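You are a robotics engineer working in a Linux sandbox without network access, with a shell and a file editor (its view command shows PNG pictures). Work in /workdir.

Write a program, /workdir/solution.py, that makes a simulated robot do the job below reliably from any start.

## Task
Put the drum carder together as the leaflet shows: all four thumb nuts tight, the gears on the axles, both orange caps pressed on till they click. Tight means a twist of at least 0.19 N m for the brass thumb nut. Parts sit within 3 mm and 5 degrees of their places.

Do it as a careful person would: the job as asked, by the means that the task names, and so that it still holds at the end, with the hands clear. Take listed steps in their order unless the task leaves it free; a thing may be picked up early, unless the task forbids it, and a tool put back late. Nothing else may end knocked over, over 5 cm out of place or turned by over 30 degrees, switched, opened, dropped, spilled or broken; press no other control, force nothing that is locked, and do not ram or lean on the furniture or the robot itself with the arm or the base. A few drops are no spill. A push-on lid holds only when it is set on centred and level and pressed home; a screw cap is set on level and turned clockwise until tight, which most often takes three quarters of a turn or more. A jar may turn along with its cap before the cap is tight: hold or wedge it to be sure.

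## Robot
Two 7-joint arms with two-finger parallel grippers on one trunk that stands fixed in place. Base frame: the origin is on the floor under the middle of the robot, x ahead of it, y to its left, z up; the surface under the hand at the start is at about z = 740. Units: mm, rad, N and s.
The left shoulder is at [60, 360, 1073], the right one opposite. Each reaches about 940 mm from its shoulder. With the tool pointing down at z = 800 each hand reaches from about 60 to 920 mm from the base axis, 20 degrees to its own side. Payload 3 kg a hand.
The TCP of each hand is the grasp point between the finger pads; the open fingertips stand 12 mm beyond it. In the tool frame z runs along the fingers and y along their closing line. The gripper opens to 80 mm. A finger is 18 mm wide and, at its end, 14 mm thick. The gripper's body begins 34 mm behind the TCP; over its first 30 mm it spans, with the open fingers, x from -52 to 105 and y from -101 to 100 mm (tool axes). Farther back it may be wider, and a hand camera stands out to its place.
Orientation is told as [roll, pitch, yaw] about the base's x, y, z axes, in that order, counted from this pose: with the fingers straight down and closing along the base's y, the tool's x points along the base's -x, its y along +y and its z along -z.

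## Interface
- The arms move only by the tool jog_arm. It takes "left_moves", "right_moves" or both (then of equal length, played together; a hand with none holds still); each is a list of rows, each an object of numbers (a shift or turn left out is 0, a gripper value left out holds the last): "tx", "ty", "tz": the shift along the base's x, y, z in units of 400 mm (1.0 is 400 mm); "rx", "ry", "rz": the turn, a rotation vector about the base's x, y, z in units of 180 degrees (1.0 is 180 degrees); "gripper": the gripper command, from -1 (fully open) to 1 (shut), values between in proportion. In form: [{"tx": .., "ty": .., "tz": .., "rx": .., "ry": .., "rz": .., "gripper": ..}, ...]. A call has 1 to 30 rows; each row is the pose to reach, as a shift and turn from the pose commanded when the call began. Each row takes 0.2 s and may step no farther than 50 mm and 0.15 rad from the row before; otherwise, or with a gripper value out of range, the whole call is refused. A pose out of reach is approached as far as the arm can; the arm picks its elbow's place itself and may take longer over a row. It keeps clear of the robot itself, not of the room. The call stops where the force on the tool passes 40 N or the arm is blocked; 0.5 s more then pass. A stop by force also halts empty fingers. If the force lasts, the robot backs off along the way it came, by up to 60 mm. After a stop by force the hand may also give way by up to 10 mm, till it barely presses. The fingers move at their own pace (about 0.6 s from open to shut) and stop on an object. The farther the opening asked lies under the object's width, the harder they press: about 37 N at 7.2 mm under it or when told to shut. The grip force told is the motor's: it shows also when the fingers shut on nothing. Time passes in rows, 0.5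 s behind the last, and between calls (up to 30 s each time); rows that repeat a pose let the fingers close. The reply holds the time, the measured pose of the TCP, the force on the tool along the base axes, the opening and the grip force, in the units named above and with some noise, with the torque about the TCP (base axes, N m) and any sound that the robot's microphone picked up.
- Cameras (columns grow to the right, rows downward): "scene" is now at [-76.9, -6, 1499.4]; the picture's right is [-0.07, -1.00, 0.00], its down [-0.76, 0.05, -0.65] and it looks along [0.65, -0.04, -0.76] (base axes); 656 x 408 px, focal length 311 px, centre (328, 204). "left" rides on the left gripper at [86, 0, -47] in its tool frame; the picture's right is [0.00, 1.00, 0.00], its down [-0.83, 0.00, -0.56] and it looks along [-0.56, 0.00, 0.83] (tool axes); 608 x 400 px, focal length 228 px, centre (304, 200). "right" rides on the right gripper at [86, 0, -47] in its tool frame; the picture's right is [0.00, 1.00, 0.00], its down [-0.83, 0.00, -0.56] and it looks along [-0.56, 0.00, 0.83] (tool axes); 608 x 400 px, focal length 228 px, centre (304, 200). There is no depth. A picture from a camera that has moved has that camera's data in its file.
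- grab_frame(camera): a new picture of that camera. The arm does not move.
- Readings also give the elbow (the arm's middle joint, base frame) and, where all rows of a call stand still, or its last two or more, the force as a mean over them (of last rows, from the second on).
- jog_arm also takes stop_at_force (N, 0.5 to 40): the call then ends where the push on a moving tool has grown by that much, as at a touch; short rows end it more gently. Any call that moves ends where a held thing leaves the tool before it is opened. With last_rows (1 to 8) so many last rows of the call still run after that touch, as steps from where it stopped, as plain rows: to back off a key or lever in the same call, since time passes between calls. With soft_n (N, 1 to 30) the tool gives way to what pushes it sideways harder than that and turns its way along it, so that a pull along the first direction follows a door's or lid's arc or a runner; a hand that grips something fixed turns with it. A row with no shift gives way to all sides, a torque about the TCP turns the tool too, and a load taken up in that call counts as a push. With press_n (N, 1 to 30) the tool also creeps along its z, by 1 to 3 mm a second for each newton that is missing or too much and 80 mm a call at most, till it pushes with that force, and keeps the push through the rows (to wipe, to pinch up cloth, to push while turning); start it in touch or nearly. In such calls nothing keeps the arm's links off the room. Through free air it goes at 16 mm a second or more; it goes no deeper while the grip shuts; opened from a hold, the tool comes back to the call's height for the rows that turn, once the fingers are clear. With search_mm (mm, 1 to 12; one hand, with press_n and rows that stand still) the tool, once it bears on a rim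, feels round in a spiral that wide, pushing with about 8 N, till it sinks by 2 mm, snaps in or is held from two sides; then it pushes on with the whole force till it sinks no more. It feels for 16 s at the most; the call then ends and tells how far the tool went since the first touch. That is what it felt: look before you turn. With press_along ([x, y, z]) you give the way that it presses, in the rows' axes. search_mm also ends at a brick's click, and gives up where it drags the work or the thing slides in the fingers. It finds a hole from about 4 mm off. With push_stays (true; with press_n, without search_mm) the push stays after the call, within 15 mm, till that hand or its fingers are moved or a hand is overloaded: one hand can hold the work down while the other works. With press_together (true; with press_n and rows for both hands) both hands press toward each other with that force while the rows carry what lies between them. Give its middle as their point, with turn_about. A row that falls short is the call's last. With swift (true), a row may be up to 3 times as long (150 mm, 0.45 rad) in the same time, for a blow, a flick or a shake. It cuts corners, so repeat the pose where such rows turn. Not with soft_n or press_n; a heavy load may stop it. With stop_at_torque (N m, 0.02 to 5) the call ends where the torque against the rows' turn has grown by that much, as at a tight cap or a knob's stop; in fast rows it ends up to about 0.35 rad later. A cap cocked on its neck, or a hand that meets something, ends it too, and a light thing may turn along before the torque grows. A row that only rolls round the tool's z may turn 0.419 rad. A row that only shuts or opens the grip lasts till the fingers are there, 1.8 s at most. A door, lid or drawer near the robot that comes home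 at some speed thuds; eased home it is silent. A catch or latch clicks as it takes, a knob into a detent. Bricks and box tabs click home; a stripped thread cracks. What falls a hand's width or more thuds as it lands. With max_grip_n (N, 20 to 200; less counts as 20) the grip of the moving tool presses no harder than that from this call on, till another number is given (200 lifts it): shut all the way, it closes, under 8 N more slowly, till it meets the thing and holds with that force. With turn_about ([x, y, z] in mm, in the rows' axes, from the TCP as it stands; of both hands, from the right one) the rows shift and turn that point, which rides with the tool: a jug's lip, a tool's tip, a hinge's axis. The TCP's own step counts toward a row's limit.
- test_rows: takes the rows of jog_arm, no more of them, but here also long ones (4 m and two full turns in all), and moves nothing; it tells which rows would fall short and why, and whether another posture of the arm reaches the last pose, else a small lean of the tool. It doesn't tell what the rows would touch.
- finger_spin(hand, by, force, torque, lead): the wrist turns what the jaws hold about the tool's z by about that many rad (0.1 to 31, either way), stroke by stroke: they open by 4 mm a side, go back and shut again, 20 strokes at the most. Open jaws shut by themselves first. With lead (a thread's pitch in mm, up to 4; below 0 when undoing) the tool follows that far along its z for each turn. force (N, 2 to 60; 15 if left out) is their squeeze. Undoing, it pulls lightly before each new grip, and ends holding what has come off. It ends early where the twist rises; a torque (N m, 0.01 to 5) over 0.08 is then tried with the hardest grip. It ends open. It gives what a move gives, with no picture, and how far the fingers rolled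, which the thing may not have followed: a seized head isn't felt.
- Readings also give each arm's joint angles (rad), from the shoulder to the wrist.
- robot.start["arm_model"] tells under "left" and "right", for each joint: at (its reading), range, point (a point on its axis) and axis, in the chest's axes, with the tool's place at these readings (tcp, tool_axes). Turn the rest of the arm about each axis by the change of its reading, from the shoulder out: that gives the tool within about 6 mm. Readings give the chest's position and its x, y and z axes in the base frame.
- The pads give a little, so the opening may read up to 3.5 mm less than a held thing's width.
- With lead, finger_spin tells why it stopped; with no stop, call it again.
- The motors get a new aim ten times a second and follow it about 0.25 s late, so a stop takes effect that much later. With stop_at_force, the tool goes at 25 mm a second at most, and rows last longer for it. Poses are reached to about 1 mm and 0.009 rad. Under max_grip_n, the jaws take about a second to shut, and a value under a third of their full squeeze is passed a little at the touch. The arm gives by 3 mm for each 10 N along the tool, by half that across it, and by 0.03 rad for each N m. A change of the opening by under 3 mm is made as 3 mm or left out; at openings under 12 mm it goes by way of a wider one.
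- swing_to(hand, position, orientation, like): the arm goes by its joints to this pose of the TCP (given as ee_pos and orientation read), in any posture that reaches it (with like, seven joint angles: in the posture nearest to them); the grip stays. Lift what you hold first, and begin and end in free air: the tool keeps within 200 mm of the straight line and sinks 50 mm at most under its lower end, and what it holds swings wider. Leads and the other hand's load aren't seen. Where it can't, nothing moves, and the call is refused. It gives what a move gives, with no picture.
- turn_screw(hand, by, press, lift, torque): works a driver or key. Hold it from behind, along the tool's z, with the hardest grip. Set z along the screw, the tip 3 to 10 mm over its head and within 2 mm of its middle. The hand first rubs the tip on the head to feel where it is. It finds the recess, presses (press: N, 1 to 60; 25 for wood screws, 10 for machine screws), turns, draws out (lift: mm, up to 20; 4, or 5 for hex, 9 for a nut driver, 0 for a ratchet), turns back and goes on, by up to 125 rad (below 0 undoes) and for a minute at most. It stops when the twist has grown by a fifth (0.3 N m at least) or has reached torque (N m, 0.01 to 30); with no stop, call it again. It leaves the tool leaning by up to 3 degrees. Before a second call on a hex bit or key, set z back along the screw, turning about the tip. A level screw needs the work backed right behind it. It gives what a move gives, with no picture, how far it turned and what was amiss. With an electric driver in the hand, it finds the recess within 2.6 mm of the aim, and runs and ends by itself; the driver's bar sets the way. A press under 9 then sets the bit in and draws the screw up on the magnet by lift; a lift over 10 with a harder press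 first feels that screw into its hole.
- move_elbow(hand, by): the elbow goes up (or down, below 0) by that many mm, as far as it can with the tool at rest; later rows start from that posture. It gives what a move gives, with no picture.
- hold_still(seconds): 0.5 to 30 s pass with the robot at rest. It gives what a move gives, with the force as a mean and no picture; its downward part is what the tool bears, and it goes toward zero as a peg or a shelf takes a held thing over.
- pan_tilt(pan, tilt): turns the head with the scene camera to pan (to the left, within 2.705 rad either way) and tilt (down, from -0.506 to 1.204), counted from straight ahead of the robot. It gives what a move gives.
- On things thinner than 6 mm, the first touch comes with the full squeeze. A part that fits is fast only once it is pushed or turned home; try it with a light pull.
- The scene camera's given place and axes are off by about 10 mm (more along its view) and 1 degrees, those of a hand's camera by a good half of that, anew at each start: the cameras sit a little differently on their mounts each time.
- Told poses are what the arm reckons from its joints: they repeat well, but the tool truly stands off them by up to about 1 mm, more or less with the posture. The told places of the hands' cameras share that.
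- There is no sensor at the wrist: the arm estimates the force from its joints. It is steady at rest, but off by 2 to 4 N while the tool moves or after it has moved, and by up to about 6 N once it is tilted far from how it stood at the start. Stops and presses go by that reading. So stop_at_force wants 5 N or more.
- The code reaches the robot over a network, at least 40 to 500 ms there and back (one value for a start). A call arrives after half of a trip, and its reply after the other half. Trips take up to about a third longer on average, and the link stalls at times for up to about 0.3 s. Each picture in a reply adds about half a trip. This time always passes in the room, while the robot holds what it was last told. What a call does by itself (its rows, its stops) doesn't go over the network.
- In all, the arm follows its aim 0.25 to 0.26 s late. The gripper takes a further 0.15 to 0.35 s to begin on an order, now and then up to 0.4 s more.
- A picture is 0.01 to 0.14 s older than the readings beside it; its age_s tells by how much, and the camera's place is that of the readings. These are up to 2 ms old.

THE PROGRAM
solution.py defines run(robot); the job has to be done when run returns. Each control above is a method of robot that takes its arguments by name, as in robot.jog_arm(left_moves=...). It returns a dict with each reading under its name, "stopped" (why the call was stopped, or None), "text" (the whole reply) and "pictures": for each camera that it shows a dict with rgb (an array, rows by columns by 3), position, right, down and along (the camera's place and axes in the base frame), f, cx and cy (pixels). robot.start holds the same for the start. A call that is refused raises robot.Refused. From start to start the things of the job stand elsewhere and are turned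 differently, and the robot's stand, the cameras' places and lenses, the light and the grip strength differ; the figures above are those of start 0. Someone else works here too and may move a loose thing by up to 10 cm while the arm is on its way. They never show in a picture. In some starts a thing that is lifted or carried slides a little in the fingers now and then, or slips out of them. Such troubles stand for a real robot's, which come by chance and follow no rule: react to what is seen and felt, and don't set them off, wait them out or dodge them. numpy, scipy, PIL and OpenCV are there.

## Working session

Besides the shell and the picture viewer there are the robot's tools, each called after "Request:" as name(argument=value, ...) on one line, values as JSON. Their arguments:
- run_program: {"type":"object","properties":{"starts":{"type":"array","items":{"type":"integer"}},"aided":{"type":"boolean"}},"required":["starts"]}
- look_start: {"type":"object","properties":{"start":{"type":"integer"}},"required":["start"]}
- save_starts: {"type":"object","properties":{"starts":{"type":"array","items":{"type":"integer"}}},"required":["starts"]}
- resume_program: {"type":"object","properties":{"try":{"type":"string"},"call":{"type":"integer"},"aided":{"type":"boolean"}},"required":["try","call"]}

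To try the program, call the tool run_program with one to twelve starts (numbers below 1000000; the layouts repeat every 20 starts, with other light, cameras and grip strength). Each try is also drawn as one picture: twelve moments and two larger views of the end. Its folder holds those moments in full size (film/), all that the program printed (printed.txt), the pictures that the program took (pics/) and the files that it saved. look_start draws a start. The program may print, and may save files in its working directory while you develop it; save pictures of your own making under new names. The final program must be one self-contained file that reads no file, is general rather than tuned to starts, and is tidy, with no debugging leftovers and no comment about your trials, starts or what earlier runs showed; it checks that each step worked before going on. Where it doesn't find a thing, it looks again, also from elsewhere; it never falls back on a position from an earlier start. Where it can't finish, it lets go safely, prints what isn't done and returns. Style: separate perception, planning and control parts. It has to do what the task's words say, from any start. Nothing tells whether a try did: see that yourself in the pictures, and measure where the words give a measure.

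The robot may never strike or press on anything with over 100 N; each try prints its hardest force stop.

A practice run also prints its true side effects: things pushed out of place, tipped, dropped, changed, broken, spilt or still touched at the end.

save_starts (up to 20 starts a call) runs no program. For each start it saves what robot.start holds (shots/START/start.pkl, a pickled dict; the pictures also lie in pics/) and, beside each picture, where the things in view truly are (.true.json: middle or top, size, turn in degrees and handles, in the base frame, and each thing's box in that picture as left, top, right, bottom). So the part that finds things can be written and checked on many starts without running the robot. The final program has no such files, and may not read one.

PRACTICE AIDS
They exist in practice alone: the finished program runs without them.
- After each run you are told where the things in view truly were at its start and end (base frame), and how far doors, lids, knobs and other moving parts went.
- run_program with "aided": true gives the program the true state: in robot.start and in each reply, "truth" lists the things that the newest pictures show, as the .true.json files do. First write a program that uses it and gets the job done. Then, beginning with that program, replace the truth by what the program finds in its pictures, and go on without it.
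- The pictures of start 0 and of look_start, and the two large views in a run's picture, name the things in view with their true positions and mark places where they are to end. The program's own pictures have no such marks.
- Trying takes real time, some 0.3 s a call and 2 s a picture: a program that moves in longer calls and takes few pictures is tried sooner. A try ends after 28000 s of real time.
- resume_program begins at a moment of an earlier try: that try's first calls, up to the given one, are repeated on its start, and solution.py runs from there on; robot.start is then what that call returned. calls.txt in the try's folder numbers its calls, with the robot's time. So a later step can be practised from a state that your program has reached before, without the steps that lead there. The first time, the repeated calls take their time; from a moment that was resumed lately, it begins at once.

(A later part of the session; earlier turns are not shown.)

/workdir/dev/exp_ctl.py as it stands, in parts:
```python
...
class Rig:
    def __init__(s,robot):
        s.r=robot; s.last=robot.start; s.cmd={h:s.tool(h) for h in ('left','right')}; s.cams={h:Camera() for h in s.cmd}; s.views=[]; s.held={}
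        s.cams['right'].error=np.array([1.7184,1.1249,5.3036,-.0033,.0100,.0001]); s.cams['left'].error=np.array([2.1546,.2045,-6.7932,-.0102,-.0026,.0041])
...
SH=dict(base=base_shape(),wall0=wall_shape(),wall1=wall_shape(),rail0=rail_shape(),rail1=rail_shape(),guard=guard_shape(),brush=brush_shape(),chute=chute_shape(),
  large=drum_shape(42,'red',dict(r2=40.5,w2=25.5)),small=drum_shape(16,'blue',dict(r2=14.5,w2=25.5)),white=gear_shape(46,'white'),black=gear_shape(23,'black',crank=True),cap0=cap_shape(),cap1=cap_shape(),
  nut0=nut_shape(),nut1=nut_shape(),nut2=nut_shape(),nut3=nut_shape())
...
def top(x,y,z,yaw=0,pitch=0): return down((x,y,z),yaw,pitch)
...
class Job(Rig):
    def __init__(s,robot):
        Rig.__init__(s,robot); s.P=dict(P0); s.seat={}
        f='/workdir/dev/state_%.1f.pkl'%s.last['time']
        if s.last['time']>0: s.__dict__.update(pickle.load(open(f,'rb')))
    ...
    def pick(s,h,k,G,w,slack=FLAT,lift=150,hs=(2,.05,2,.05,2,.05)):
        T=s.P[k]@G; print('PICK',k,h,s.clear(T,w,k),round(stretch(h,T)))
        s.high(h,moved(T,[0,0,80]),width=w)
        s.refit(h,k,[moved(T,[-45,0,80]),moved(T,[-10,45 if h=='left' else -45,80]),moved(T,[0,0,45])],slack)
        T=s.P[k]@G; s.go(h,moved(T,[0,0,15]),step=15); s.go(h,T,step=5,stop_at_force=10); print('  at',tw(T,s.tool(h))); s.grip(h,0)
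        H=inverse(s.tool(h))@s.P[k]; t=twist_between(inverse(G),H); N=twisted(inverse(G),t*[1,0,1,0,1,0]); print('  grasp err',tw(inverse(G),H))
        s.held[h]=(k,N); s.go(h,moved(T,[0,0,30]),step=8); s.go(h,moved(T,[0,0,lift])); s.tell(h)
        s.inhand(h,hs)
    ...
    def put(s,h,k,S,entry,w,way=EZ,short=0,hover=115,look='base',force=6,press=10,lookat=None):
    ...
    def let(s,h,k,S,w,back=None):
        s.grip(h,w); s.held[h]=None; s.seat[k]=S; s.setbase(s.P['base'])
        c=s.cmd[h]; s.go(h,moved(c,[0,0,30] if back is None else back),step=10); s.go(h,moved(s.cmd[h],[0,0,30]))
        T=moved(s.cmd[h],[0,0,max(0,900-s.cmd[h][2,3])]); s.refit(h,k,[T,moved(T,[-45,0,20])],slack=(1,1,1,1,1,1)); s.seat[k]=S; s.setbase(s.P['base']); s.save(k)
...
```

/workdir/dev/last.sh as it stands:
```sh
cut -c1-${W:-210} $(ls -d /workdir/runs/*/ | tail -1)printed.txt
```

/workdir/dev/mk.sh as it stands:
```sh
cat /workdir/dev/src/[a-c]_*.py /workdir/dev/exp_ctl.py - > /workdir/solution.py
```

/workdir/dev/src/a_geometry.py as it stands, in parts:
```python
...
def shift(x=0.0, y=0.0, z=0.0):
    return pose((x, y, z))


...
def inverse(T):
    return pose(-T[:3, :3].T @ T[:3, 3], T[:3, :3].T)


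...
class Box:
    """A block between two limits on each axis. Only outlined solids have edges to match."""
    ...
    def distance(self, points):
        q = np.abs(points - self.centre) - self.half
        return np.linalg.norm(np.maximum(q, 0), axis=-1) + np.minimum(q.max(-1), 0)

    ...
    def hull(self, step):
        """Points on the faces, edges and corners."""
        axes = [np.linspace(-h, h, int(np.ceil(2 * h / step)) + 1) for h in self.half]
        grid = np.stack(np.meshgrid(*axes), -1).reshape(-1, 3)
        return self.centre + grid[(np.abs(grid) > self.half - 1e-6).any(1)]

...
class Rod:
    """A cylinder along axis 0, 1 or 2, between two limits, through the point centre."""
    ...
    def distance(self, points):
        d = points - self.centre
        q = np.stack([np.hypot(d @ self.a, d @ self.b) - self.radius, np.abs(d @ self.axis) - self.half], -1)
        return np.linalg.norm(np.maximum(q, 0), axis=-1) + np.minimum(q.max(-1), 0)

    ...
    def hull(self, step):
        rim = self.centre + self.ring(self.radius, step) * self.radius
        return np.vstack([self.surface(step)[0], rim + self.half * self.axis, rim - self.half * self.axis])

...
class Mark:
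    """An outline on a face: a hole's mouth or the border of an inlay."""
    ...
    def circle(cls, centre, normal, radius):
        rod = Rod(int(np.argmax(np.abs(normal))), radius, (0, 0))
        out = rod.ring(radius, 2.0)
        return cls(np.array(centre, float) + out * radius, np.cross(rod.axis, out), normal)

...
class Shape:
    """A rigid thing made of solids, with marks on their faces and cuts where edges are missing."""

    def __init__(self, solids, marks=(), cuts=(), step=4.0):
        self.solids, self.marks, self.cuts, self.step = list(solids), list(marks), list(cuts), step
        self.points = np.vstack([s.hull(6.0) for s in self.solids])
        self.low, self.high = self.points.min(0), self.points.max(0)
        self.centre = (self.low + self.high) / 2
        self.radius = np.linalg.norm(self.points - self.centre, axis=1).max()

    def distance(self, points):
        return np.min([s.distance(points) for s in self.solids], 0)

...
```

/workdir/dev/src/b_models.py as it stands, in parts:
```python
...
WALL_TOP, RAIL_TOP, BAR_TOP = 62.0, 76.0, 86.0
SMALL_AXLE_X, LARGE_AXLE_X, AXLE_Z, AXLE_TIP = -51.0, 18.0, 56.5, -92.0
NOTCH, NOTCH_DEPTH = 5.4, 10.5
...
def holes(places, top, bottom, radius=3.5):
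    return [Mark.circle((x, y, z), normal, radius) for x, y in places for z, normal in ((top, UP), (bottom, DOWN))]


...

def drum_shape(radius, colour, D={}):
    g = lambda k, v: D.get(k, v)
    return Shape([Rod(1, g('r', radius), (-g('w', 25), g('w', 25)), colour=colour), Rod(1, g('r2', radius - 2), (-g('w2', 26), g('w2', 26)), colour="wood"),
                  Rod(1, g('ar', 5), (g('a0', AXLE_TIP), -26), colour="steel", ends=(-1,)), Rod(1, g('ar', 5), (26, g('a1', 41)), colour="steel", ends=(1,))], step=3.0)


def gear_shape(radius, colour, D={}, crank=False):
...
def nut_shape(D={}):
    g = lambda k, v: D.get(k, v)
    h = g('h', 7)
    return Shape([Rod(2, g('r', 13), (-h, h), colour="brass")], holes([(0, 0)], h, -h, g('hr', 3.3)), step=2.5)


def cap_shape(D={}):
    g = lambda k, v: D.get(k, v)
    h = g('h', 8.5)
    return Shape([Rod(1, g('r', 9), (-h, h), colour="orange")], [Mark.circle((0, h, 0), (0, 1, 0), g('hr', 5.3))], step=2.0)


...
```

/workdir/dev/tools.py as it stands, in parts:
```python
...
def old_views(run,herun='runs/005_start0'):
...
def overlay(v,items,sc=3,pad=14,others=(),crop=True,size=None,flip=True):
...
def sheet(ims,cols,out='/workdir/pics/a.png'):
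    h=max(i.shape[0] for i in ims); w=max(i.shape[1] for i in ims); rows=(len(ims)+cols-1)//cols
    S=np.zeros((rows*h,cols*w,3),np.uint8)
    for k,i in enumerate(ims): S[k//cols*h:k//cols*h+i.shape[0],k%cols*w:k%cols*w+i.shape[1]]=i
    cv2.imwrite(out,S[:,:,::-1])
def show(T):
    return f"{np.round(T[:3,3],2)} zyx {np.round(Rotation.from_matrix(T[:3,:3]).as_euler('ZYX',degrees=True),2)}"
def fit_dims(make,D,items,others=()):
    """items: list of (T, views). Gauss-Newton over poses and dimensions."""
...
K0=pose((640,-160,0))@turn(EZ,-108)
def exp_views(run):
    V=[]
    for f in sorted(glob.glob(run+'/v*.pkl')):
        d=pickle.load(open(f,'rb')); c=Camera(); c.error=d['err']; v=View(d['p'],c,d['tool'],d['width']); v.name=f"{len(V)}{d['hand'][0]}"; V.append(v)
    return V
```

Request:
resume_program(try="014_start0", call=33)

```text
start 0: the program ran to its end; ended at 256 s after 135 calls; force stops 0; side effects: none; picture: runs/015_start0/film.png
truly, at the start (base frame, mm): carder side wall middle [727.0, 132.0, 781.0], turned -18.0 degrees; green bearing rail middle [698.0, 46.0, 761.0], turned -18.0 degrees; carder side wall middle [712.0, 88.0, 781.0], turned -18.0 degrees; green bearing rail middle [686.0, 8.0, 761.0], turned -18.0 degrees; carder feed chute middle [541.0, 177.0, 769.0], turned -108.0 degrees; large carding drum middle [589.0, -349.0, 797.0], turned -108.0 degrees; small carding drum middle [405.0, -320.0, 777.0], turned -108.0 degrees; packer brush bar middle [500.0, 52.0, 759.0], turned -108.0 degrees; red drum guard middle [516.0, 104.0, 759.0], turned -108.0 degrees; large white gear middle [440.0, -131.0, 799.0], turned -108.0 degrees; black crank gear middle [395.0, -222.0, 787.0], turned -108.0 degrees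; brass thumb nut middle [396.0, 17.0, 748.0], turned -128.0 degrees; brass thumb nut middle [422.0, 87.0, 748.0], turned -174.0 degrees; brass thumb nut middle [419.0, 170.0, 747.0], turned 180.0 degrees; brass thumb nut middle [494.0, -218.0, 754.0], turned -161.0 degrees; orange axle cap middle [599.0, 118.0, 755.0], turned -108.0 degrees
truly, at the end (base frame, mm): carder side wall middle [612.0, -134.0, 799.0], turned -108.0 degrees; green bearing rail middle [698.0, 46.0, 761.0], turned -18.0 degrees; carder side wall middle [677.0, -155.0, 799.0], turned -108.0 degrees; green bearing rail middle [686.0, 8.0, 761.0], turned -18.0 degrees; carder feed chute middle [674.0, -56.0, 790.0], turned -108.0 degrees; large carding drum middle [617.0, -154.0, 824.0], turned -108.0 degrees; small carding drum middle [639.0, -89.0, 824.0], turned -108.0 degrees; packer brush bar middle [500.0, 53.0, 759.0], turned -108.0 degrees; red drum guard middle [517.0, 104.0, 759.0], turned -108.0 degrees; large white gear middle [440.0, -131.0, 799.0], turned -108.0 degrees; black crank gear middle [395.0, -222.0, 787.0], turned -108.0 degrees; brass thumb nut middle [396.0, 17.0, 748.0], turned -128.0 degrees; brass thumb nut middle [422.0, 87.0, 748.0], turned -173.0 degrees; brass thumb nut middle [419.0, 170.0, 747.0], turned 180.0 degrees; brass thumb nut middle [494.0, -218.0, 754.0], turned -161.0 degrees; orange axle cap middle [599.0, 118.0, 755.0], turned -108.0 degrees
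7 0.07 0.11 0.05 0.05 0.05]
  inhand small [-0.09  0.12 -1.49 -0.   -0.78  0.15] 0.82 109 [0.21 0.03 0.14 0.05 0.19 0.04]
  arrived [-51.19  -0.02  85.63] zyx [-0.14  0.04 -0.21]
   descend [-51.1    0.31  80.63] zyx [-0.03  0.04 -0.2 ] [-0.2 -0.6  0. ] [-0.05, -0.14, 0.07] 193.0 ght hand): the force on the tool changed by as much as was asked; the commanded pose now l
   search [-50.55   4.24  53.73] zyx [0.26 0.21 0.37] [-0.8 -0.5  2.3] [0.13, -0.1, -0.04] 201.2 ght hand): it sank and bears again, or is held from two sides; the commanded pose is now t
t=202.8 right err [664.6 -97.1 822. ] zyx [162.01   0.4  179.83] F [-0.3, -0.2, 0.4] M [0.12, -0.15, -0.04] w 52.1 0.1  {}
  fit small [ 2.12 -0.29 -2.62  0.51  1.54  0.43] 0.76 230 [0.1  0.14 0.24 0.32 1.   0.1 ]
  seat small [-51.4    2.1   53.87] zyx [ 0.43  0.01 -1.62]
== saved small at 208.3
PICK large right [(65.5, 'board'), (80.6, 'base'), (82.5, 'wall1')] 468
  fit large [-0.02  2.17 -2.08  0.21  0.65  0.42] 0.68 754 [0.1  0.06 0.12 0.1  0.01 0.09]
  at [-0.27  0.62 -0.42 -0.06  0.02  0.11]
t=223.0 right err [ 614.5 -353.7  822.1] zyx [-107.58   -0.06  179.31] F [0.1, -0.1, 0.5] M [-0.07, -0.15, -0.05] w 49.9 37.2  {}
  grasp err [ 0.51 -0.03 -0.31  0.   -0.06 -0.  ]
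t=226.3 right err [ 614.2 -353.8  972.3] zyx [-107.58   -0.11  179.2 ] F [0.1, -0.7, -2.8] M [0.21, -0.13, -0.05] w 49.9 36.6  {}
  inhand large [-2.42 -0.15  1.71 -0.04  0.   -0.04] 0.66 155 [0.1  0.04 0.08 0.05 0.01 0.05]
PUT large [(10.2, 'wall0'), (10.2, 'wall1'), (38.4, 'base')] [(88.5, 'base'), (115.2, 'wall0'), (115.2, 'wall1')] 525
  fit base [ 0.29  0.61 -0.1   0.08  0.01 -0.09] 0.82 296 [0.09 0.19 0.21 0.07 0.06 0.12]
  inhand large [-1.28 -0.06  0.96 -0.05  0.04  0.02] 0.61 154 [0.1  0.04 0.08 0.04 2.   0.05]
  arrived [ 18.15  -0.29 110.95] zyx [-0.05 -0.09 -0.13]
   descend [16.85  0.47 68.35] zyx [-0.05 -0.09 -0.07] [ 1.2  0.2 -3.5] [0.14, -0.03, 0.03] 243.1 ight hand): the force on the tool changed by as much as was asked; the commanded pose now 
   search [17.33 -0.96 55.65] zyx [ 0.81  0.31 -0.82] [ 0.2  0.4 -1.5] [-0.02, -0.05, 0.12] 248.1 ght hand): it sank and bears again, or is held from two sides; the commanded pose is now t
t=249.6 right err [ 639.7 -159.3  849.4] zyx [-107.52    0.29  179.31] F [0.6, 0.0, -0.4] M [-0.02, 0.0, 0.12] w 63.9 0.2  {}
  fit large [ 1.07  1.84 -2.46 -0.07 -0.24  0.05] 0.84 435 [0.1  0.09 0.13 0.15 1.   0.11]
  seat large [15.92  0.43 54.04] zyx [0.05 0.01 0.25]
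== saved large at 255.2
```

```bash
cd /workdir; W=150 sh dev/last.sh | sed -n 8,46p
```

```text
PUT wall1 [(6.0, 'base'), (20.4, 'wall0'), (61.6, 'board')] [(86.2, 'base'), (100.0, 'wall0'), (176.6, 'board')] 598
  fit base [ 1.02  2.01 -0.52  0.24 -0.03  0.04] 0.81 299 [0.11 0.11 0.2  0.08 0.07 0.07]
  inhand wall1 [-0.96 -0.11 -0.16 -0.04 -0.02 -0.09] 0.85 59 [0.1  0.04 0.41 0.05 0.45 0.04]
  arrived [  0.41  34.34 134.92] zyx [-0.07 -0.24  0.18]
   descend [ -0.06  33.86 131.92] zyx [-0.07 -0.24  0.18] [-0.4 -0.2 -1.6] [0.04, -0.15, -0.08] 87.4 ght hand): the force on the tool changed by as mu
   search [ 1.52 33.42 51.51] zyx [-0.13  0.16 -0.04] [-0.5 -0.6 -0.8] [0.15, -0.12, -0.02] 101.2 
   descend [ 0.77 33.51 31.12] zyx [-0.19 -0.36 -0.04] [-0.3  0.3 -0.3] [0.1, -0.11, -0.01] 103.9 ght hand): the force on the tool changed by as much 
t=105.4 right err [ 676.7 -154.1  822.1] zyx [-108.38  -15.3  -180.  ] F [-0.4, 0.2, 0.1] M [0.06, -0.13, -0.01] w 25.7 0.0  {}
  fit wall1 [ 0.15  0.19 -0.34 -0.11  0.14 -0.24] 0.91 187 [0.14 0.43 0.27 0.81 0.24 0.08]
  seat wall1 [-0.23 34.09 30.66] zyx [-0.24 -0.15 -0.09]
== saved wall1 at 111.2
PICK chute left [(30.0, 'board'), (44.9, 'cap0'), (69.2, 'guard')] 432
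  fit chute [-0.32 -0.13  0.18 -0.12  0.02 -0.12] 0.83 397 [0.14 0.08 0.16 0.09 0.09 0.19]
  at [ 0.12 -0.09 -0.17  0.23 -0.05  0.12]
t=130.6 left err [545.7 192.2 789. ] zyx [ 72.    -0.11 180.  ] F [0.9, -0.4, 1.7] M [-0.11, 0.05, 0.0] w 49.6 36.9  {}
  grasp err [-0.13 -0.14 -0.2  -0.02 -0.24  0.12]
t=133.8 left err [545.1 192.  939.2] zyx [ 72.    -0.11 180.  ] F [0.5, 0.4, -0.9] M [0.03, 0.0, -0.02] w 49.6 37.2  {}
  inhand chute [-0.9   0.02  0.95  0.01 -1.58  0.  ] 0.85 80 [0.37 0.05 0.24 0.05 0.23 0.05]
PUT chute [(4.9, 'base'), (11.5, 'wall0'), (11.5, 'wall1')] [(48.2, 'base'), (83.8, 'wall0'), (83.8, 'wall1')] 651
  fit base [-1.23 -2.1  -0.33 -0.15  0.13 -0.04] 0.82 454 [0.13 0.16 0.18 0.07 0.08 0.09]
  inhand chute [ 1.69 -0.02 -0.84 -0.02  1.7   0.01] 0.78 81 [0.35 0.05 0.24 0.05 0.23 0.05]
  arrived [-102.28    0.42   13.54] zyx [0.12 0.18 0.04]
   descend [-102.02    0.52    1.74] zyx [0.12 0.18 0.04] [1.5 0.  1. ] [-0.05, -0.04, -0.06] 149.7 ft hand): the force on the tool changed by as much
t=151.1 left err [678.6 -41.2 810. ] zyx [ 71.88  -0.29 179.89] F [1.3, 0.0, 1.1] M [-0.06, -0.03, -0.06] w 61.7 0.0  {}
  fit chute [ 0.68 -0.46  1.9  -0.17 -0.   -0.3 ] 0.81 253 [0.26 0.22 0.36 0.36 0.32 0.26]
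  seat chute [-101.78    0.79    1.9 ] zyx [-0.3  -0.16  0.05]
== saved chute at 156.5
PICK small right [(12.1, 'black'), (20.0, 'board'), (47.3, 'large')] 295
  fit small [ 1.6   0.19 -3.75  0.74  2.27  0.15] 0.73 482 [0.06 0.07 0.13 0.17 0.01 0.07]
  at [-0.32 -0.14  0.35 -0.09 -0.26 -0.14]
t=174.6 right err [ 430.7 -328.   775.5] zyx [ 161.89   -2.52 -179.89] F [-0.9, -3.4, 0.0] M [0.01, -0.26, 0.02] w 40.0 36.8  {}
  grasp err [-0.5   0.83  0.23 -0.11 -0.13 -0.25]
t=177.9 right err [ 431.5 -327.3  924.9] zyx [ 161.84   -2.58 -179.89] F [0.5, -0.3, -2.0] M [0.01, 0.0, -0.17] w 40.0 36.8  {}
  inhand small [-1.83 -0.04  0.57  0.   -0.79 -0.02] 0.71 120 [0.21 0.04 0.14 0.05 0.18 0.04]
PUT small [(4.4, 'base'), (12.7, 'chute'), (17.2, 'wall0')] [(32.9, 'base'), (67.1, 'wall0'), (67.3, 'wall1')] 569
  fit base [ 1.56  1.55 -0.57  0.02 -0.22 -0.01] 0.81 531 [0.07 0.07 0.11 0.05 0.05 0.05]
  inhand small [-0.09  0.12 -1.49 -0.   -0.78  0.15] 0.82 109 [0.21 0.03 0.14 0.05 0.19 0.04]
  arrived [-51.19  -0.02  85.63] zyx [-0.14  0.04 -0.21]
   descend [-51.1    0.31  80.63] zyx [-0.03  0.04 -0.2 ] [-0.2 -0.6  0. ] [-0.05, -0.14, 0.07] 193.0 ght hand): the force on the tool changed by as m
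```

```bash
cd /workdir; python3 - <<'EOF'
import sys; sys.path.insert(0,'dev')
from tools import *
V=exp_views('runs/015_start0'); print(len(V))
ims=[]
for i in (20,22,23,28,30,32,33,38,39):
    im=V[i].rgb[::-1,::-1].copy(); cv2.putText(im,str(i),(3,14),0,.5,(255,255,0),1); ims.append(im)
sheet(ims,3)
EOF
```

```text
40
```

View /workdir/pics/a.png

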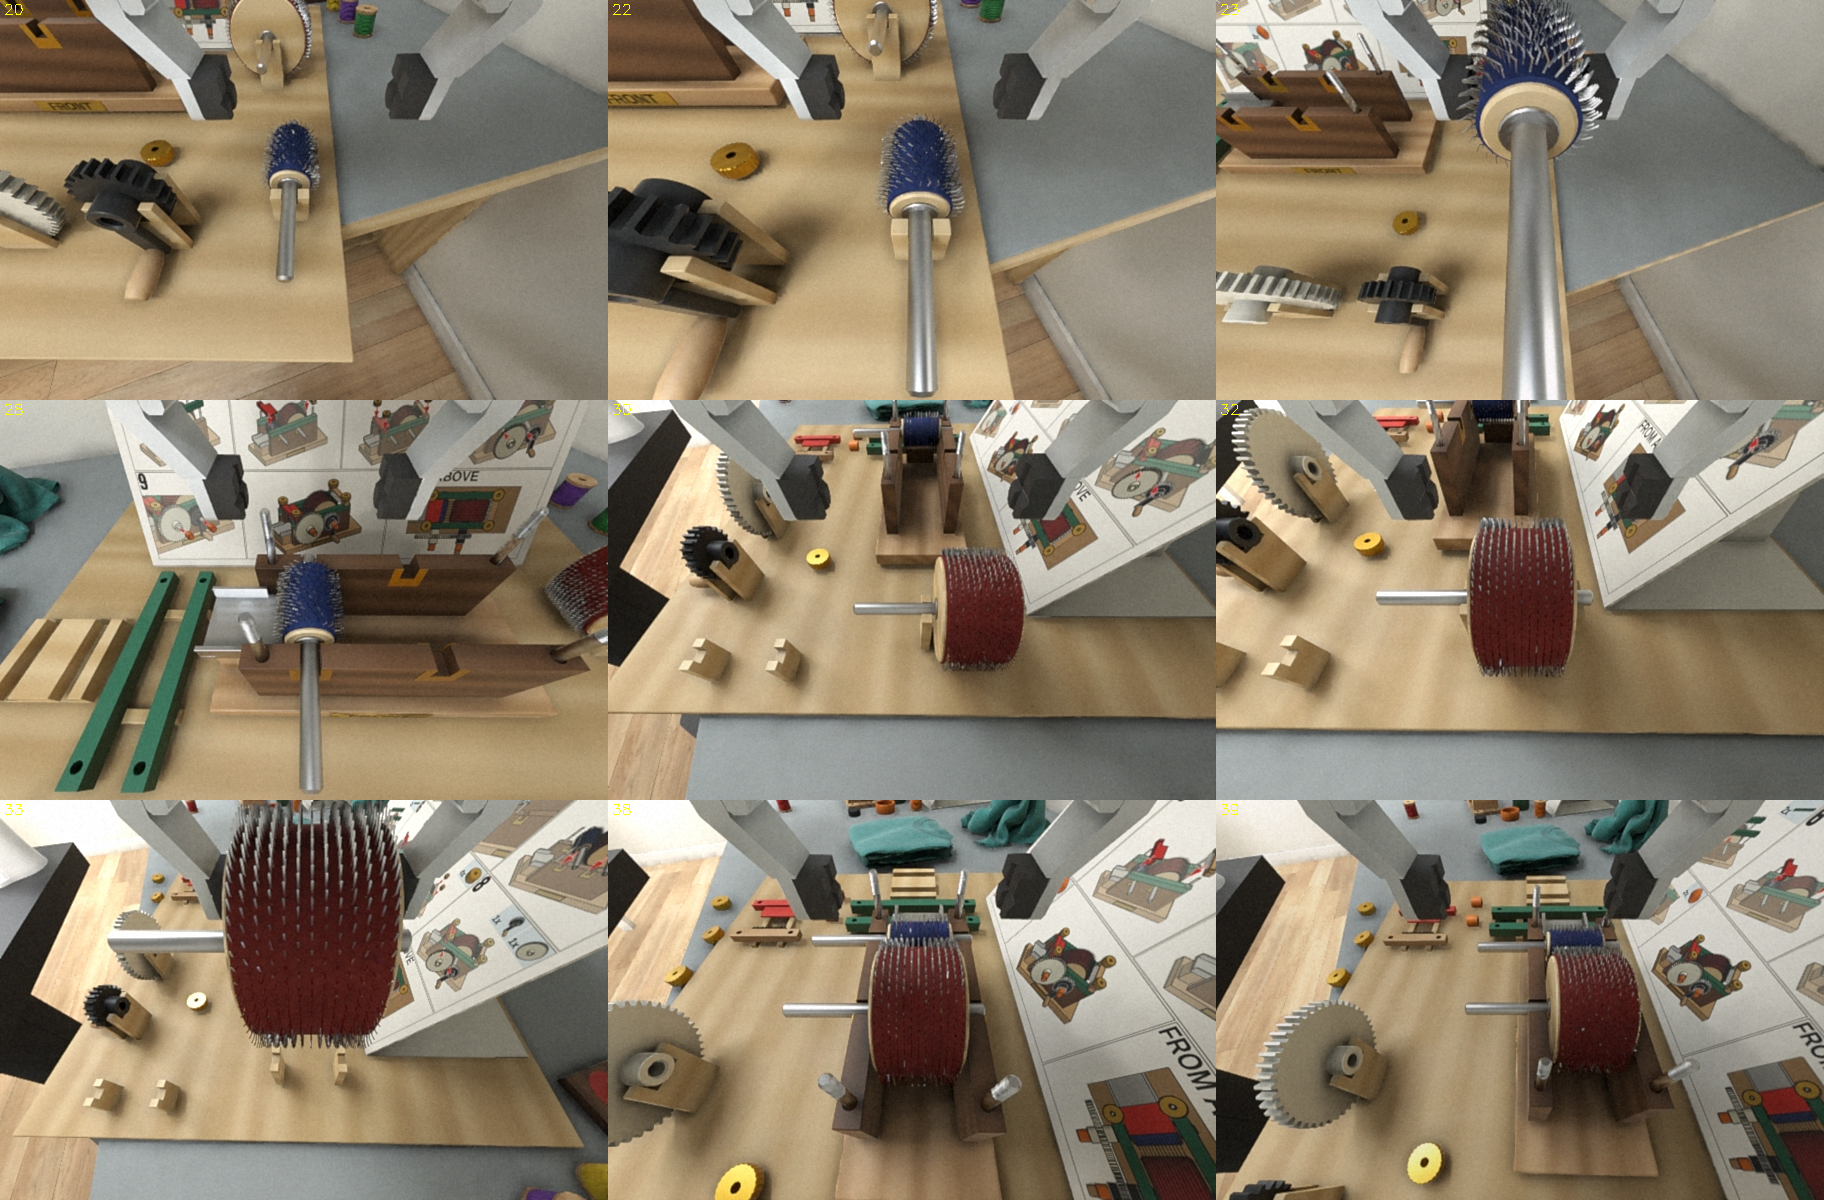

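```bash
cd /workdir; cat > dev/t1.py <<'EOF'
import sys; sys.path.insert(0,'dev')
from tools import *
V=exp_views('runs/015_start0'); W=old_views('runs/005_start0')
def drum(D):
    g=D.get
    return Shape([Rod(1,g('r'),(-g('w'),g('w')),colour='c'),Rod(1,g('r2'),(-g('w2'),g('w2')),colour='wood'),Rod(1,g('cr'),(-g('cw'),g('cw'))),
      Rod(1,g('ar'),(g('a0'),-g('cw')),ends=(-1,)),Rod(1,g('ar'),(g('cw'),g('a1')),ends=(1,))],step=3.)
kk=lambda u,v,z:K0@shift(u,v,z)
D,Ts=fit_dims(drum,dict(r=16,w=23,r2=14.5,w2=25,cr=7,cw=26,ar=5,a0=-92,a1=41),[(kk(224.3,-146.5,776.5),[W[i] for i in (21,23,26,28,31,33,36,38)]+V[20:23])])
print(show(inverse(K0)@Ts[0])); s=drum(D)
ims=[overlay(v,[(s,Ts[0])],size=(450,400)) for v in (W[23],W[26],W[28],V[22])]
D,Ts=fit_dims(drum,dict(r=42,w=23,r2=40.5,w2=25,cr=7,cw=26,ar=5,a0=-92,a1=41),[(kk(194.7,37.5,796.5),[W[i] for i in (13,16,18,21,31)]+V[30:33])])
print(show(inverse(K0)@Ts[0])); s=drum(D)
ims+=[overlay(v,[(s,Ts[0])],size=(450,400)) for v in (W[13],W[16],W[21],V[32])]
sheet(ims,4)
EOF
python3 dev/t1.py
```

```text
r=15.38(0.04)  w=21.89(0.08)  r2=14.14(0.06)  w2=24.14(0.07)  cr=6.92(1.41)  cw=24.65(0.13)  ar=4.67(0.03)  a0=-90.12(0.13)  a1=41.45(0.24) score 0.81
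[ 224.16 -148.97  776.84] zyx [-0.67 29.63 -0.55]
r=41.37(0.04)  w=22.09(0.05)  r2=40.10(0.06)  w2=23.98(0.04)  cr=8.60(0.17)  cw=25.46(0.17)  ar=4.48(0.05)  a0=-89.63(0.15)  a1=42.23(0.25) score 0.81
[194.6   34.35 796.92] zyx [  0.96 -38.01  -1.05]
```

View /workdir/pics/a.png

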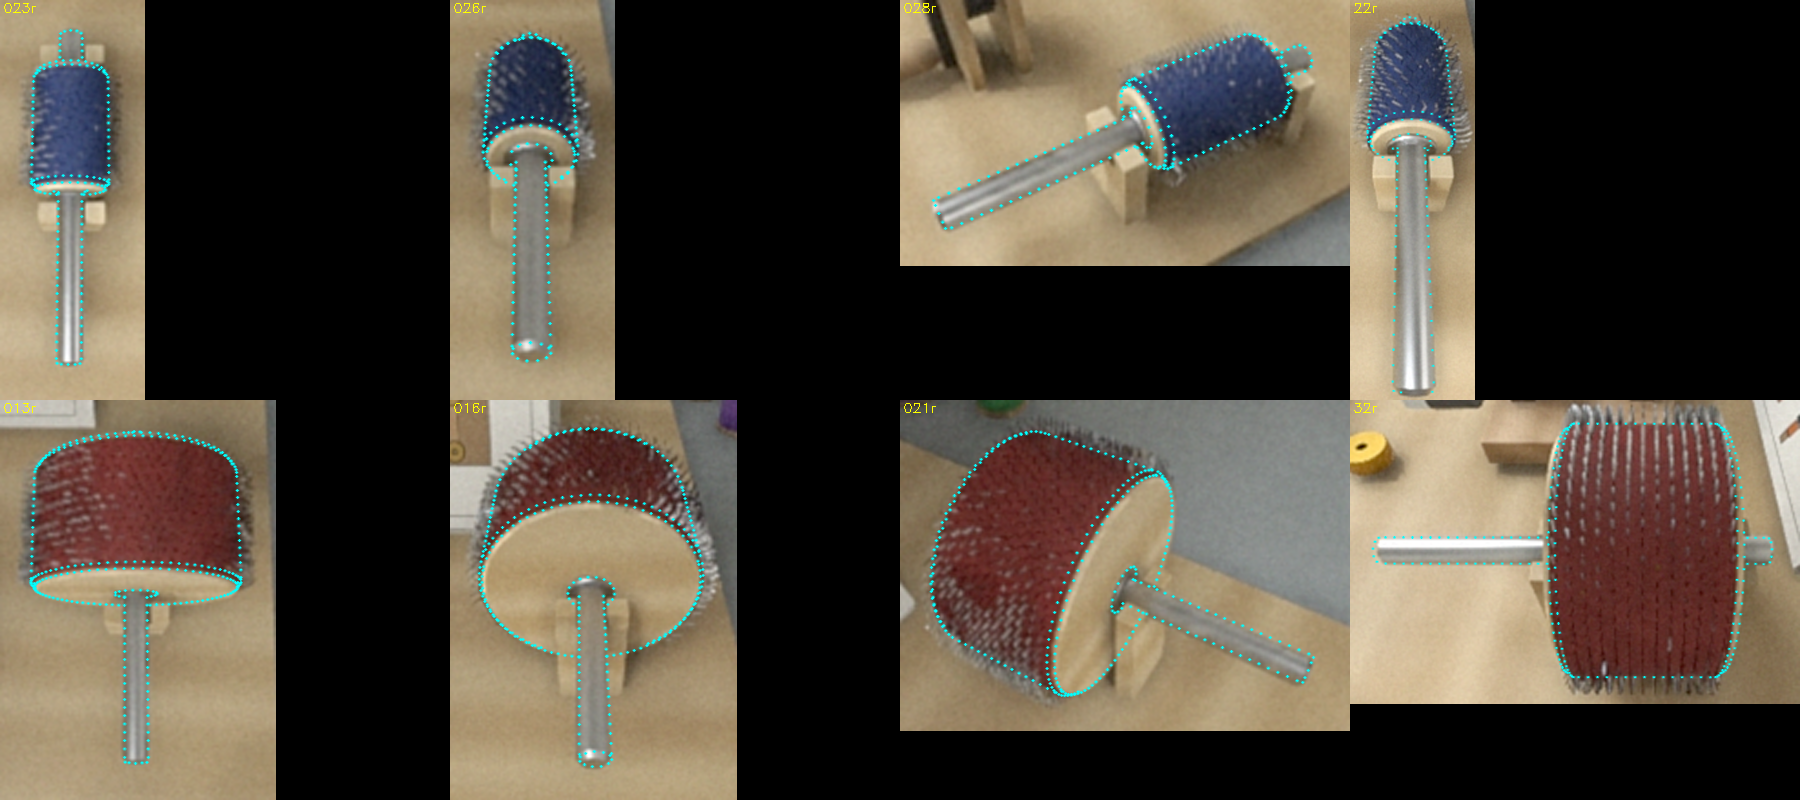

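```bash
cd /workdir; cat > dev/t1.py <<'EOF'
import sys; sys.path.insert(0,'dev')
from tools import *
V=exp_views('runs/015_start0'); W=old_views('runs/005_start0')
kk=lambda u,v,z:K0@shift(u,v,z)
mk=lambda D:gear_shape(46,'white',D)
D,Ts=fit_dims(mk,dict(r=45,t=5,hr=10.5,h0=-18,h1=18,br=5.4),[(kk(34.3,-198.5,799.3),[W[i] for i in (41,43,46,48,51)]+[V[30],V[38],V[39]])])
print(show(inverse(K0)@Ts[0])); s=mk(D)
ims=[overlay(v,[(s,Ts[0])],size=(450,400)) for v in (W[43],W[46],W[48],V[39])]
mk=lambda D:gear_shape(23,'black',D,True)
D,Ts=fit_dims(mk,dict(r=23,t=5,hr=10.5,h0=-18,h1=18,br=5.4,ax=6.5,ay=-13,az=-45,kr=6.3,ky=-48,kz=-39.3),[(kk(134.1,-198.8,799.2),[W[i] for i in (31,33,36,38,41)]+[V[20],V[21],V[23]])])
print(show(inverse(K0)@Ts[0])); s=mk(D)
ims+=[overlay(v,[(s,Ts[0])],size=(450,400)) for v in (W[33],W[36],W[38],V[20])]
s=nut_shape()
ims+=[overlay(v,[(s,T)],size=(450,400)) for v,T in ((V[22],shift(494,-218,754)),(W[106],shift(419,170,747)),(W[108],shift(422,87,748)),(W[111],shift(422,87,748)))]
sheet(ims,4)
EOF
python3 dev/t1.py
```

```text
r=44.79(0.06)  t=5.39(0.05)  hr=11.12(0.07)  h0=-17.67(0.10)  h1=17.06(0.15)  br=4.87(0.12) score 0.74
[  33.74 -198.03  798.65] zyx [  0.12 -12.9   -0.36]
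r=23.70(0.07)  t=4.96(0.05)  hr=10.51(0.06)  h0=-17.69(0.08)  h1=17.57(0.12)  br=5.01(0.16)  ax=5.92(0.14)  ay=-12.45(0.14)  az=-45.67(0.56)  kr=6.75(0.07)  ky=-47.55(0.18)  kz=-39.22(0.19) score 0.74
[ 134.09 -198.67  799.13] zyx [-0.33 -2.11  0.46]
```

View /workdir/pics/a.png

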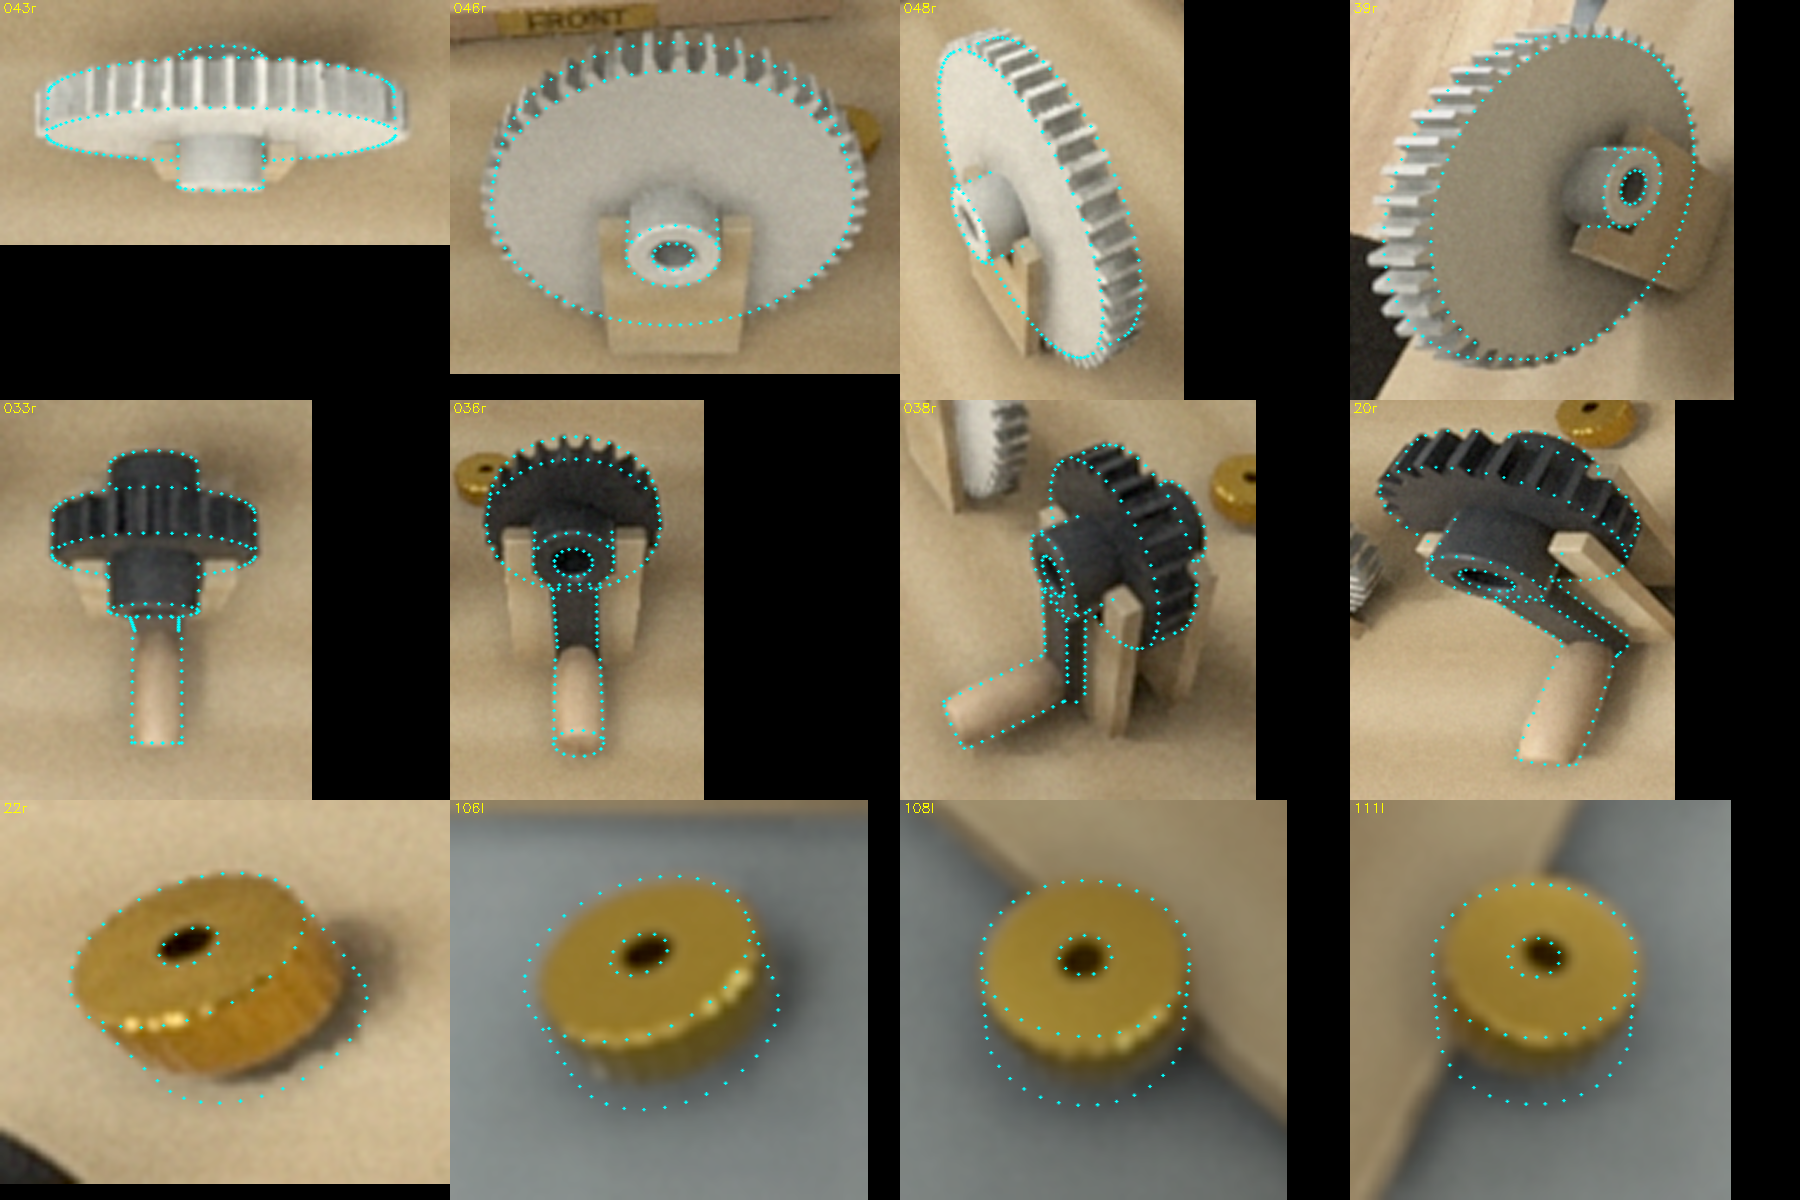

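```bash
cd /workdir; python3 - <<'EOF'
p='dev/src/b_models.py'; s=open(p).read()
a=s.index("def drum_shape"); b=s.index("def cap_shape")
s=s[:a]+'''def drum_shape(radius, colour):
    """radius is that of the wooden core. Cloth and wire teeth lie around it."""
    return Shape([Rod(1, radius + 1.3, (-22, 22), colour=colour), Rod(1, radius, (-24.1, 24.1), colour="wood"),
                  Rod(1, 8, (-25.3, 25.3), outlined=False),
                  Rod(1, 4.7, (AXLE_TIP + 0.5, -25.3), colour="steel", ends=(-1,)),
                  Rod(1, 4.7, (25.3, 42), colour="steel", ends=(1,))],
                 bulk=[Rod(1, radius + 6, (-25, 25))], step=3.0)


def gear_shape(radius, colour, crank=False):
    solids = [Rod(1, radius, (-5.1, 5.1), colour=colour), Rod(1, 10.8, (-17.7, -5), colour=colour, ends=(-1,)),
              Rod(1, 10.8, (5, 17.6), colour=colour, ends=(1,))]
    if crank:
        solids += [Box((-6, 6), (-17.7, -12.5), (-45.5, -8), colour), Rod(1, 6.7, (-47.5, -17.7), (0, 0, -39.2), "wood", ends=(-1,))]
    return Shape(solids, [Mark.circle((0, -17.7, 0), (0, -1, 0), 5), Mark.circle((0, 17.6, 0), (0, 1, 0), 5)], step=3.0)


def nut_shape(D={}):
    g = lambda k, v: D.get(k, v)
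    return Shape([Rod(2, g('r', 12.7), (g('z0', -3), 7), colour="brass"), Rod(2, g('br', 7), (-7, g('z0', -3)), colour="brass", ends=(-1,))],
                 holes([(0, 0)], 7, -7, g('hr', 2.8)), step=2.5)


'''+s[b:]
s=s.replace("AXLE_Z, AXLE_TIP = -51.0, 18.0, 56.5, -92.0","AXLE_Z, AXLE_TIP = -51.0, 18.0, 56.5, -90.5")
open(p,'w').write(s)
p='dev/src/a_geometry.py'; s=open(p).read()
s=s.replace("""    def __init__(self, solids, marks=(), cuts=(), step=4.0):
        self.solids, self.marks, self.cuts, self.step = list(solids), list(marks), list(cuts), step
        self.points = np.vstack([s.hull(6.0) for s in self.solids])""","""    def __init__(self, solids, marks=(), cuts=(), bulk=(), step=4.0):
        self.solids, self.marks, self.cuts, self.step = list(solids), list(marks), list(cuts), step
        self.body = self.solids + list(bulk)
        self.points = np.vstack([s.hull(6.0) for s in self.body])""")
s=s.replace("return np.min([s.distance(points) for s in self.solids], 0)","return np.min([s.distance(points) for s in self.body], 0)")
open(p,'w').write(s)
p='dev/exp_ctl.py'; s=open(p).read()
s=s.replace("large=drum_shape(42,'red',dict(r2=40.5,w2=25.5)),small=drum_shape(16,'blue',dict(r2=14.5,w2=25.5)),white=gear_shape(46,'white'),black=gear_shape(23,'black',crank=True)","large=drum_shape(40.1,'red'),small=drum_shape(14.1,'blue'),white=gear_shape(44.8,'white'),black=gear_shape(23.6,'black',crank=True)")
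open(p,'w').write(s)
EOF
cat > dev/t1.py <<'EOF'
import sys; sys.path.insert(0,'dev')
from tools import *
V=exp_views('runs/015_start0'); W=old_views('runs/005_start0')
D,Ts=fit_dims(nut_shape,dict(r=12.7,z0=-3,br=7,hr=2.8),[(shift(494,-218,754),[W[i] for i in (3,31,33,43)]+[V[i] for i in (20,21,22,30,32,38,39)]),(shift(419,170,747),[W[i] for i in (104,106,108,111,94)])])
for T in Ts: print(show(T))
kk=lambda u,v,z:K0@shift(u,v,z)
D,Ts=fit_dims(cap_shape,dict(r=8.8,h=8.5,hr=5.3),[(kk(u,-125,755.7),[W[i] for i in (65,67,70,72,75,77,79,82,85,87)]) for u in (-250.8,-200.9)])
for T in Ts: print(show(inverse(K0)@T))
EOF
python3 dev/t1.py; grep -n " 255.2 " runs/015_start0/calls.txt; head -3 runs/015_start0/calls.txt
cat > dev/m1.txt <<'EOF'
def run(robot):
    g=Job(robot)
    h='right'
    for k,y in (('rail1',34),('rail0',-34)):
        S=shift(0,y,69); G=top(-36,0,12,180); g.pick(h,k,G,30); g.put(h,k,S,40,22,short=8,hover=55); g.let(h,k,S,22)
    S=shift(-76,0,81); g.pick(h,'guard',top(0,-36,8,90),30); g.put(h,'guard',S,26,22,hover=45); g.let(h,'guard',S,22)
    S=shift(76,0,81); g.pick(h,'brush',top(0,-36.5,8,90),30); g.put(h,'brush',S,26,22,hover=45); g.let(h,'brush',S,22)
EOF
sh dev/mk.sh < dev/m1.txt
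```

```text
r=12.53(0.04)  z0=-2.22(0.16)  br=6.96(1.41)  hr=2.69(0.07) score 0.89
[ 494.64 -217.47  753.62] zyx [0.72 1.16 0.65]
[418.33 168.77 747.21] zyx [-26.68   2.17  -3.72]
r=8.10(0.04)  h=7.93(0.05)  hr=5.23(1.41) score 0.84
[-250.82 -124.87  756.08] zyx [  2.02 -28.8   -4.24]
[-200.91 -125.07  756.17] zyx [-1.23  2.42 -3.16]
167:167 255.2 s jog_arm
1 2.9 s jog_arm
2 5.0 s jog_arm
3 6.4 s jog_arm
```

Request:
resume_program(try="015_start0", call=167)

```text
start 0: the program ran to its end; ended at 419 s after 128 calls; force stops 3, the hardest at 40 N; side effects: none; picture: runs/016_start0/film.png
truly, at the start (base frame, mm): carder side wall middle [727.0, 132.0, 781.0], turned -18.0 degrees; green bearing rail middle [698.0, 46.0, 761.0], turned -18.0 degrees; carder side wall middle [712.0, 88.0, 781.0], turned -18.0 degrees; green bearing rail middle [686.0, 8.0, 761.0], turned -18.0 degrees; carder feed chute middle [541.0, 177.0, 769.0], turned -108.0 degrees; large carding drum middle [589.0, -349.0, 797.0], turned -108.0 degrees; small carding drum middle [405.0, -320.0, 777.0], turned -108.0 degrees; packer brush bar middle [500.0, 52.0, 759.0], turned -108.0 degrees; red drum guard middle [516.0, 104.0, 759.0], turned -108.0 degrees; large white gear middle [440.0, -131.0, 799.0], turned -108.0 degrees; black crank gear middle [395.0, -222.0, 787.0], turned -108.0 degrees; brass thumb nut middle [396.0, 17.0, 748.0], turned -128.0 degrees; brass thumb nut middle [422.0, 87.0, 748.0], turned -174.0 degrees; brass thumb nut middle [419.0, 170.0, 747.0], turned 180.0 degrees; brass thumb nut middle [494.0, -218.0, 754.0], turned -161.0 degrees; orange axle cap middle [599.0, 118.0, 755.0], turned -108.0 degrees
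truly, at the end (base frame, mm): carder side wall middle [612.0, -133.0, 799.0], turned -108.0 degrees; green bearing rail middle [612.0, -133.0, 836.0], turned -108.0 degrees; carder side wall middle [678.0, -155.0, 799.0], turned -108.0 degrees; green bearing rail middle [686.0, 8.0, 761.0], turned -18.0 degrees; carder feed chute middle [674.0, -56.0, 790.0], turned -108.0 degrees; large carding drum middle [617.0, -153.0, 824.0], turned -108.0 degrees; small carding drum middle [640.0, -88.0, 824.0], turned -108.0 degrees; packer brush bar middle [622.0, -213.0, 845.0], turned -108.0 degrees; red drum guard middle [665.0, -82.0, 847.0], turned -108.0 degrees; large white gear middle [440.0, -131.0, 799.0], turned -108.0 degrees; black crank gear middle [395.0, -222.0, 787.0], turned -108.0 degrees; brass thumb nut middle [396.0, 17.0, 748.0], turned -128.0 degrees; brass thumb nut middle [422.0, 87.0, 748.0], turned -174.0 degrees; brass thumb nut middle [419.0, 170.0, 747.0], turned 180.0 degrees; brass thumb nut middle [494.0, -218.0, 754.0], turned -161.0 degrees; orange axle cap middle [599.0, 118.0, 755.0], turned -108.0 degrees
01 -0.63 -0.02] 0.76 53 [1.12 0.05 0.51 0.05 0.33 0.05]
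PUT guard [(0.8, 'rail0'), (2.5, 'small'), (8.1, 'base')] [(21.4, 'base'), (45.3, 'small'), (45.8, 'rail0')] 560
  fit base [ 0.21 -0.98  0.15 -0.03 -0.01  0.34] 0.82 560 [0.1  0.08 0.12 0.06 0.06 0.05]
  inhand guard [-1.87  0.06  0.62  0.   -0.49 -0.01] 0.82 51 [1.09 0.05 0.49 0.05 0.33 0.05]
  arrived [-75.02  -0.73 108.2 ] zyx [-0.16 -0.23  0.01]
   descend [-75.68  -0.44  82.6 ] zyx [-0.16 -0.23  0.01] [-0.4 -0.6  0.3] [0.08, -0.19, 0.02] 371.8 ight hand): the force on the tool changed by as much as was asked; the commanded pose now 
t=373.4 right err [633.9 -60.7 856.3] zyx [ 161.72    0.29 -179.77] F [-0.5, -0.7, 0.3] M [0.07, -0.21, 0.01] w 22.0 0.1  {'stops so far': '3, the hardest at 40 N'}
  fit guard [ 0.13  0.4   0.45  0.01  3.36 -0.3 ] 0.81 158 [0.1  0.5  0.48 0.34 0.63 0.19]
  seat guard [-76.42  -0.    81.45] zyx [-0.27 -1.04 -3.19]
== saved guard at 378.9
PICK brush right [(8.0, 'board'), (26.9, 'nut2'), (40.6, 'nut3')] 503
  fit brush [ 0.73  1.29 -0.21  0.01  0.02 -0.26] 0.9 301 [0.07 0.2  0.18 0.09 0.1  0.13]
  at [ 0.23 -0.27 -0.51 -0.04 -0.13  0.32]
t=392.3 right err [464.7  60.6 766.3] zyx [161.61   0.11 180.  ] F [-0.8, -0.9, -0.2] M [0.15, -0.13, 0.04] w 13.0 37.2  {'stops so far': '3, the hardest at 40 N'}
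  grasp err [ 0.33  0.27 -0.42 -0.    0.14 -0.13]
t=395.6 right err [464.3  60.5 916.2] zyx [ 161.49    0.11 -180.  ] F [-0.9, 0.0, -0.1] M [0.05, -0.24, -0.11] w 13.0 37.4  {'stops so far': '3, the hardest at 40 N'}
  inhand brush [-1.9   0.08  0.78  0.   -0.08 -0.01] 0.81 49 [1.04 0.05 0.46 0.05 0.33 0.05]
PUT brush [(0.5, 'rail0'), (2.2, 'large'), (8.1, 'base')] [(21.1, 'base'), (26.9, 'large'), (45.5, 'rail0')] 460
  fit base [ 0.03  0.43 -0.12  0.11  0.03 -0.08] 0.84 538 [0.1  0.08 0.13 0.07 0.05 0.05]
  inhand brush [-1.17  0.06  0.45  0.    0.15 -0.01] 0.88 49 [1.   0.05 0.45 0.05 0.32 0.05]
  arrived [ 76.66   0.05 109.16] zyx [-0.02 -0.1   0.16]
   descend [76.45 -0.26 82.59] zyx [-0.02 -0.1   0.04] [-0.9 -0.2 -0.1] [0.05, -0.22, -0.01] 411.7 ight hand): the force on the tool changed by as much as was asked; the commanded pose now 
t=413.3 right err [ 587.  -205.2  855.7] zyx [161.78   0.52 180.  ] F [-1.1, -0.3, -0.5] M [0.07, -0.32, -0.02] w 22.0 0.2  {'stops so far': '3, the hardest at 40 N'}
  fit brush [ 0.58 -0.1   0.87  0.14  1.82 -0.26] 0.85 143 [0.1  0.54 0.54 0.5  0.79 0.19]
  seat brush [75.91  0.59 81.86] zyx [-0.26 -0.44 -1.77]
== saved brush at 418.8
```

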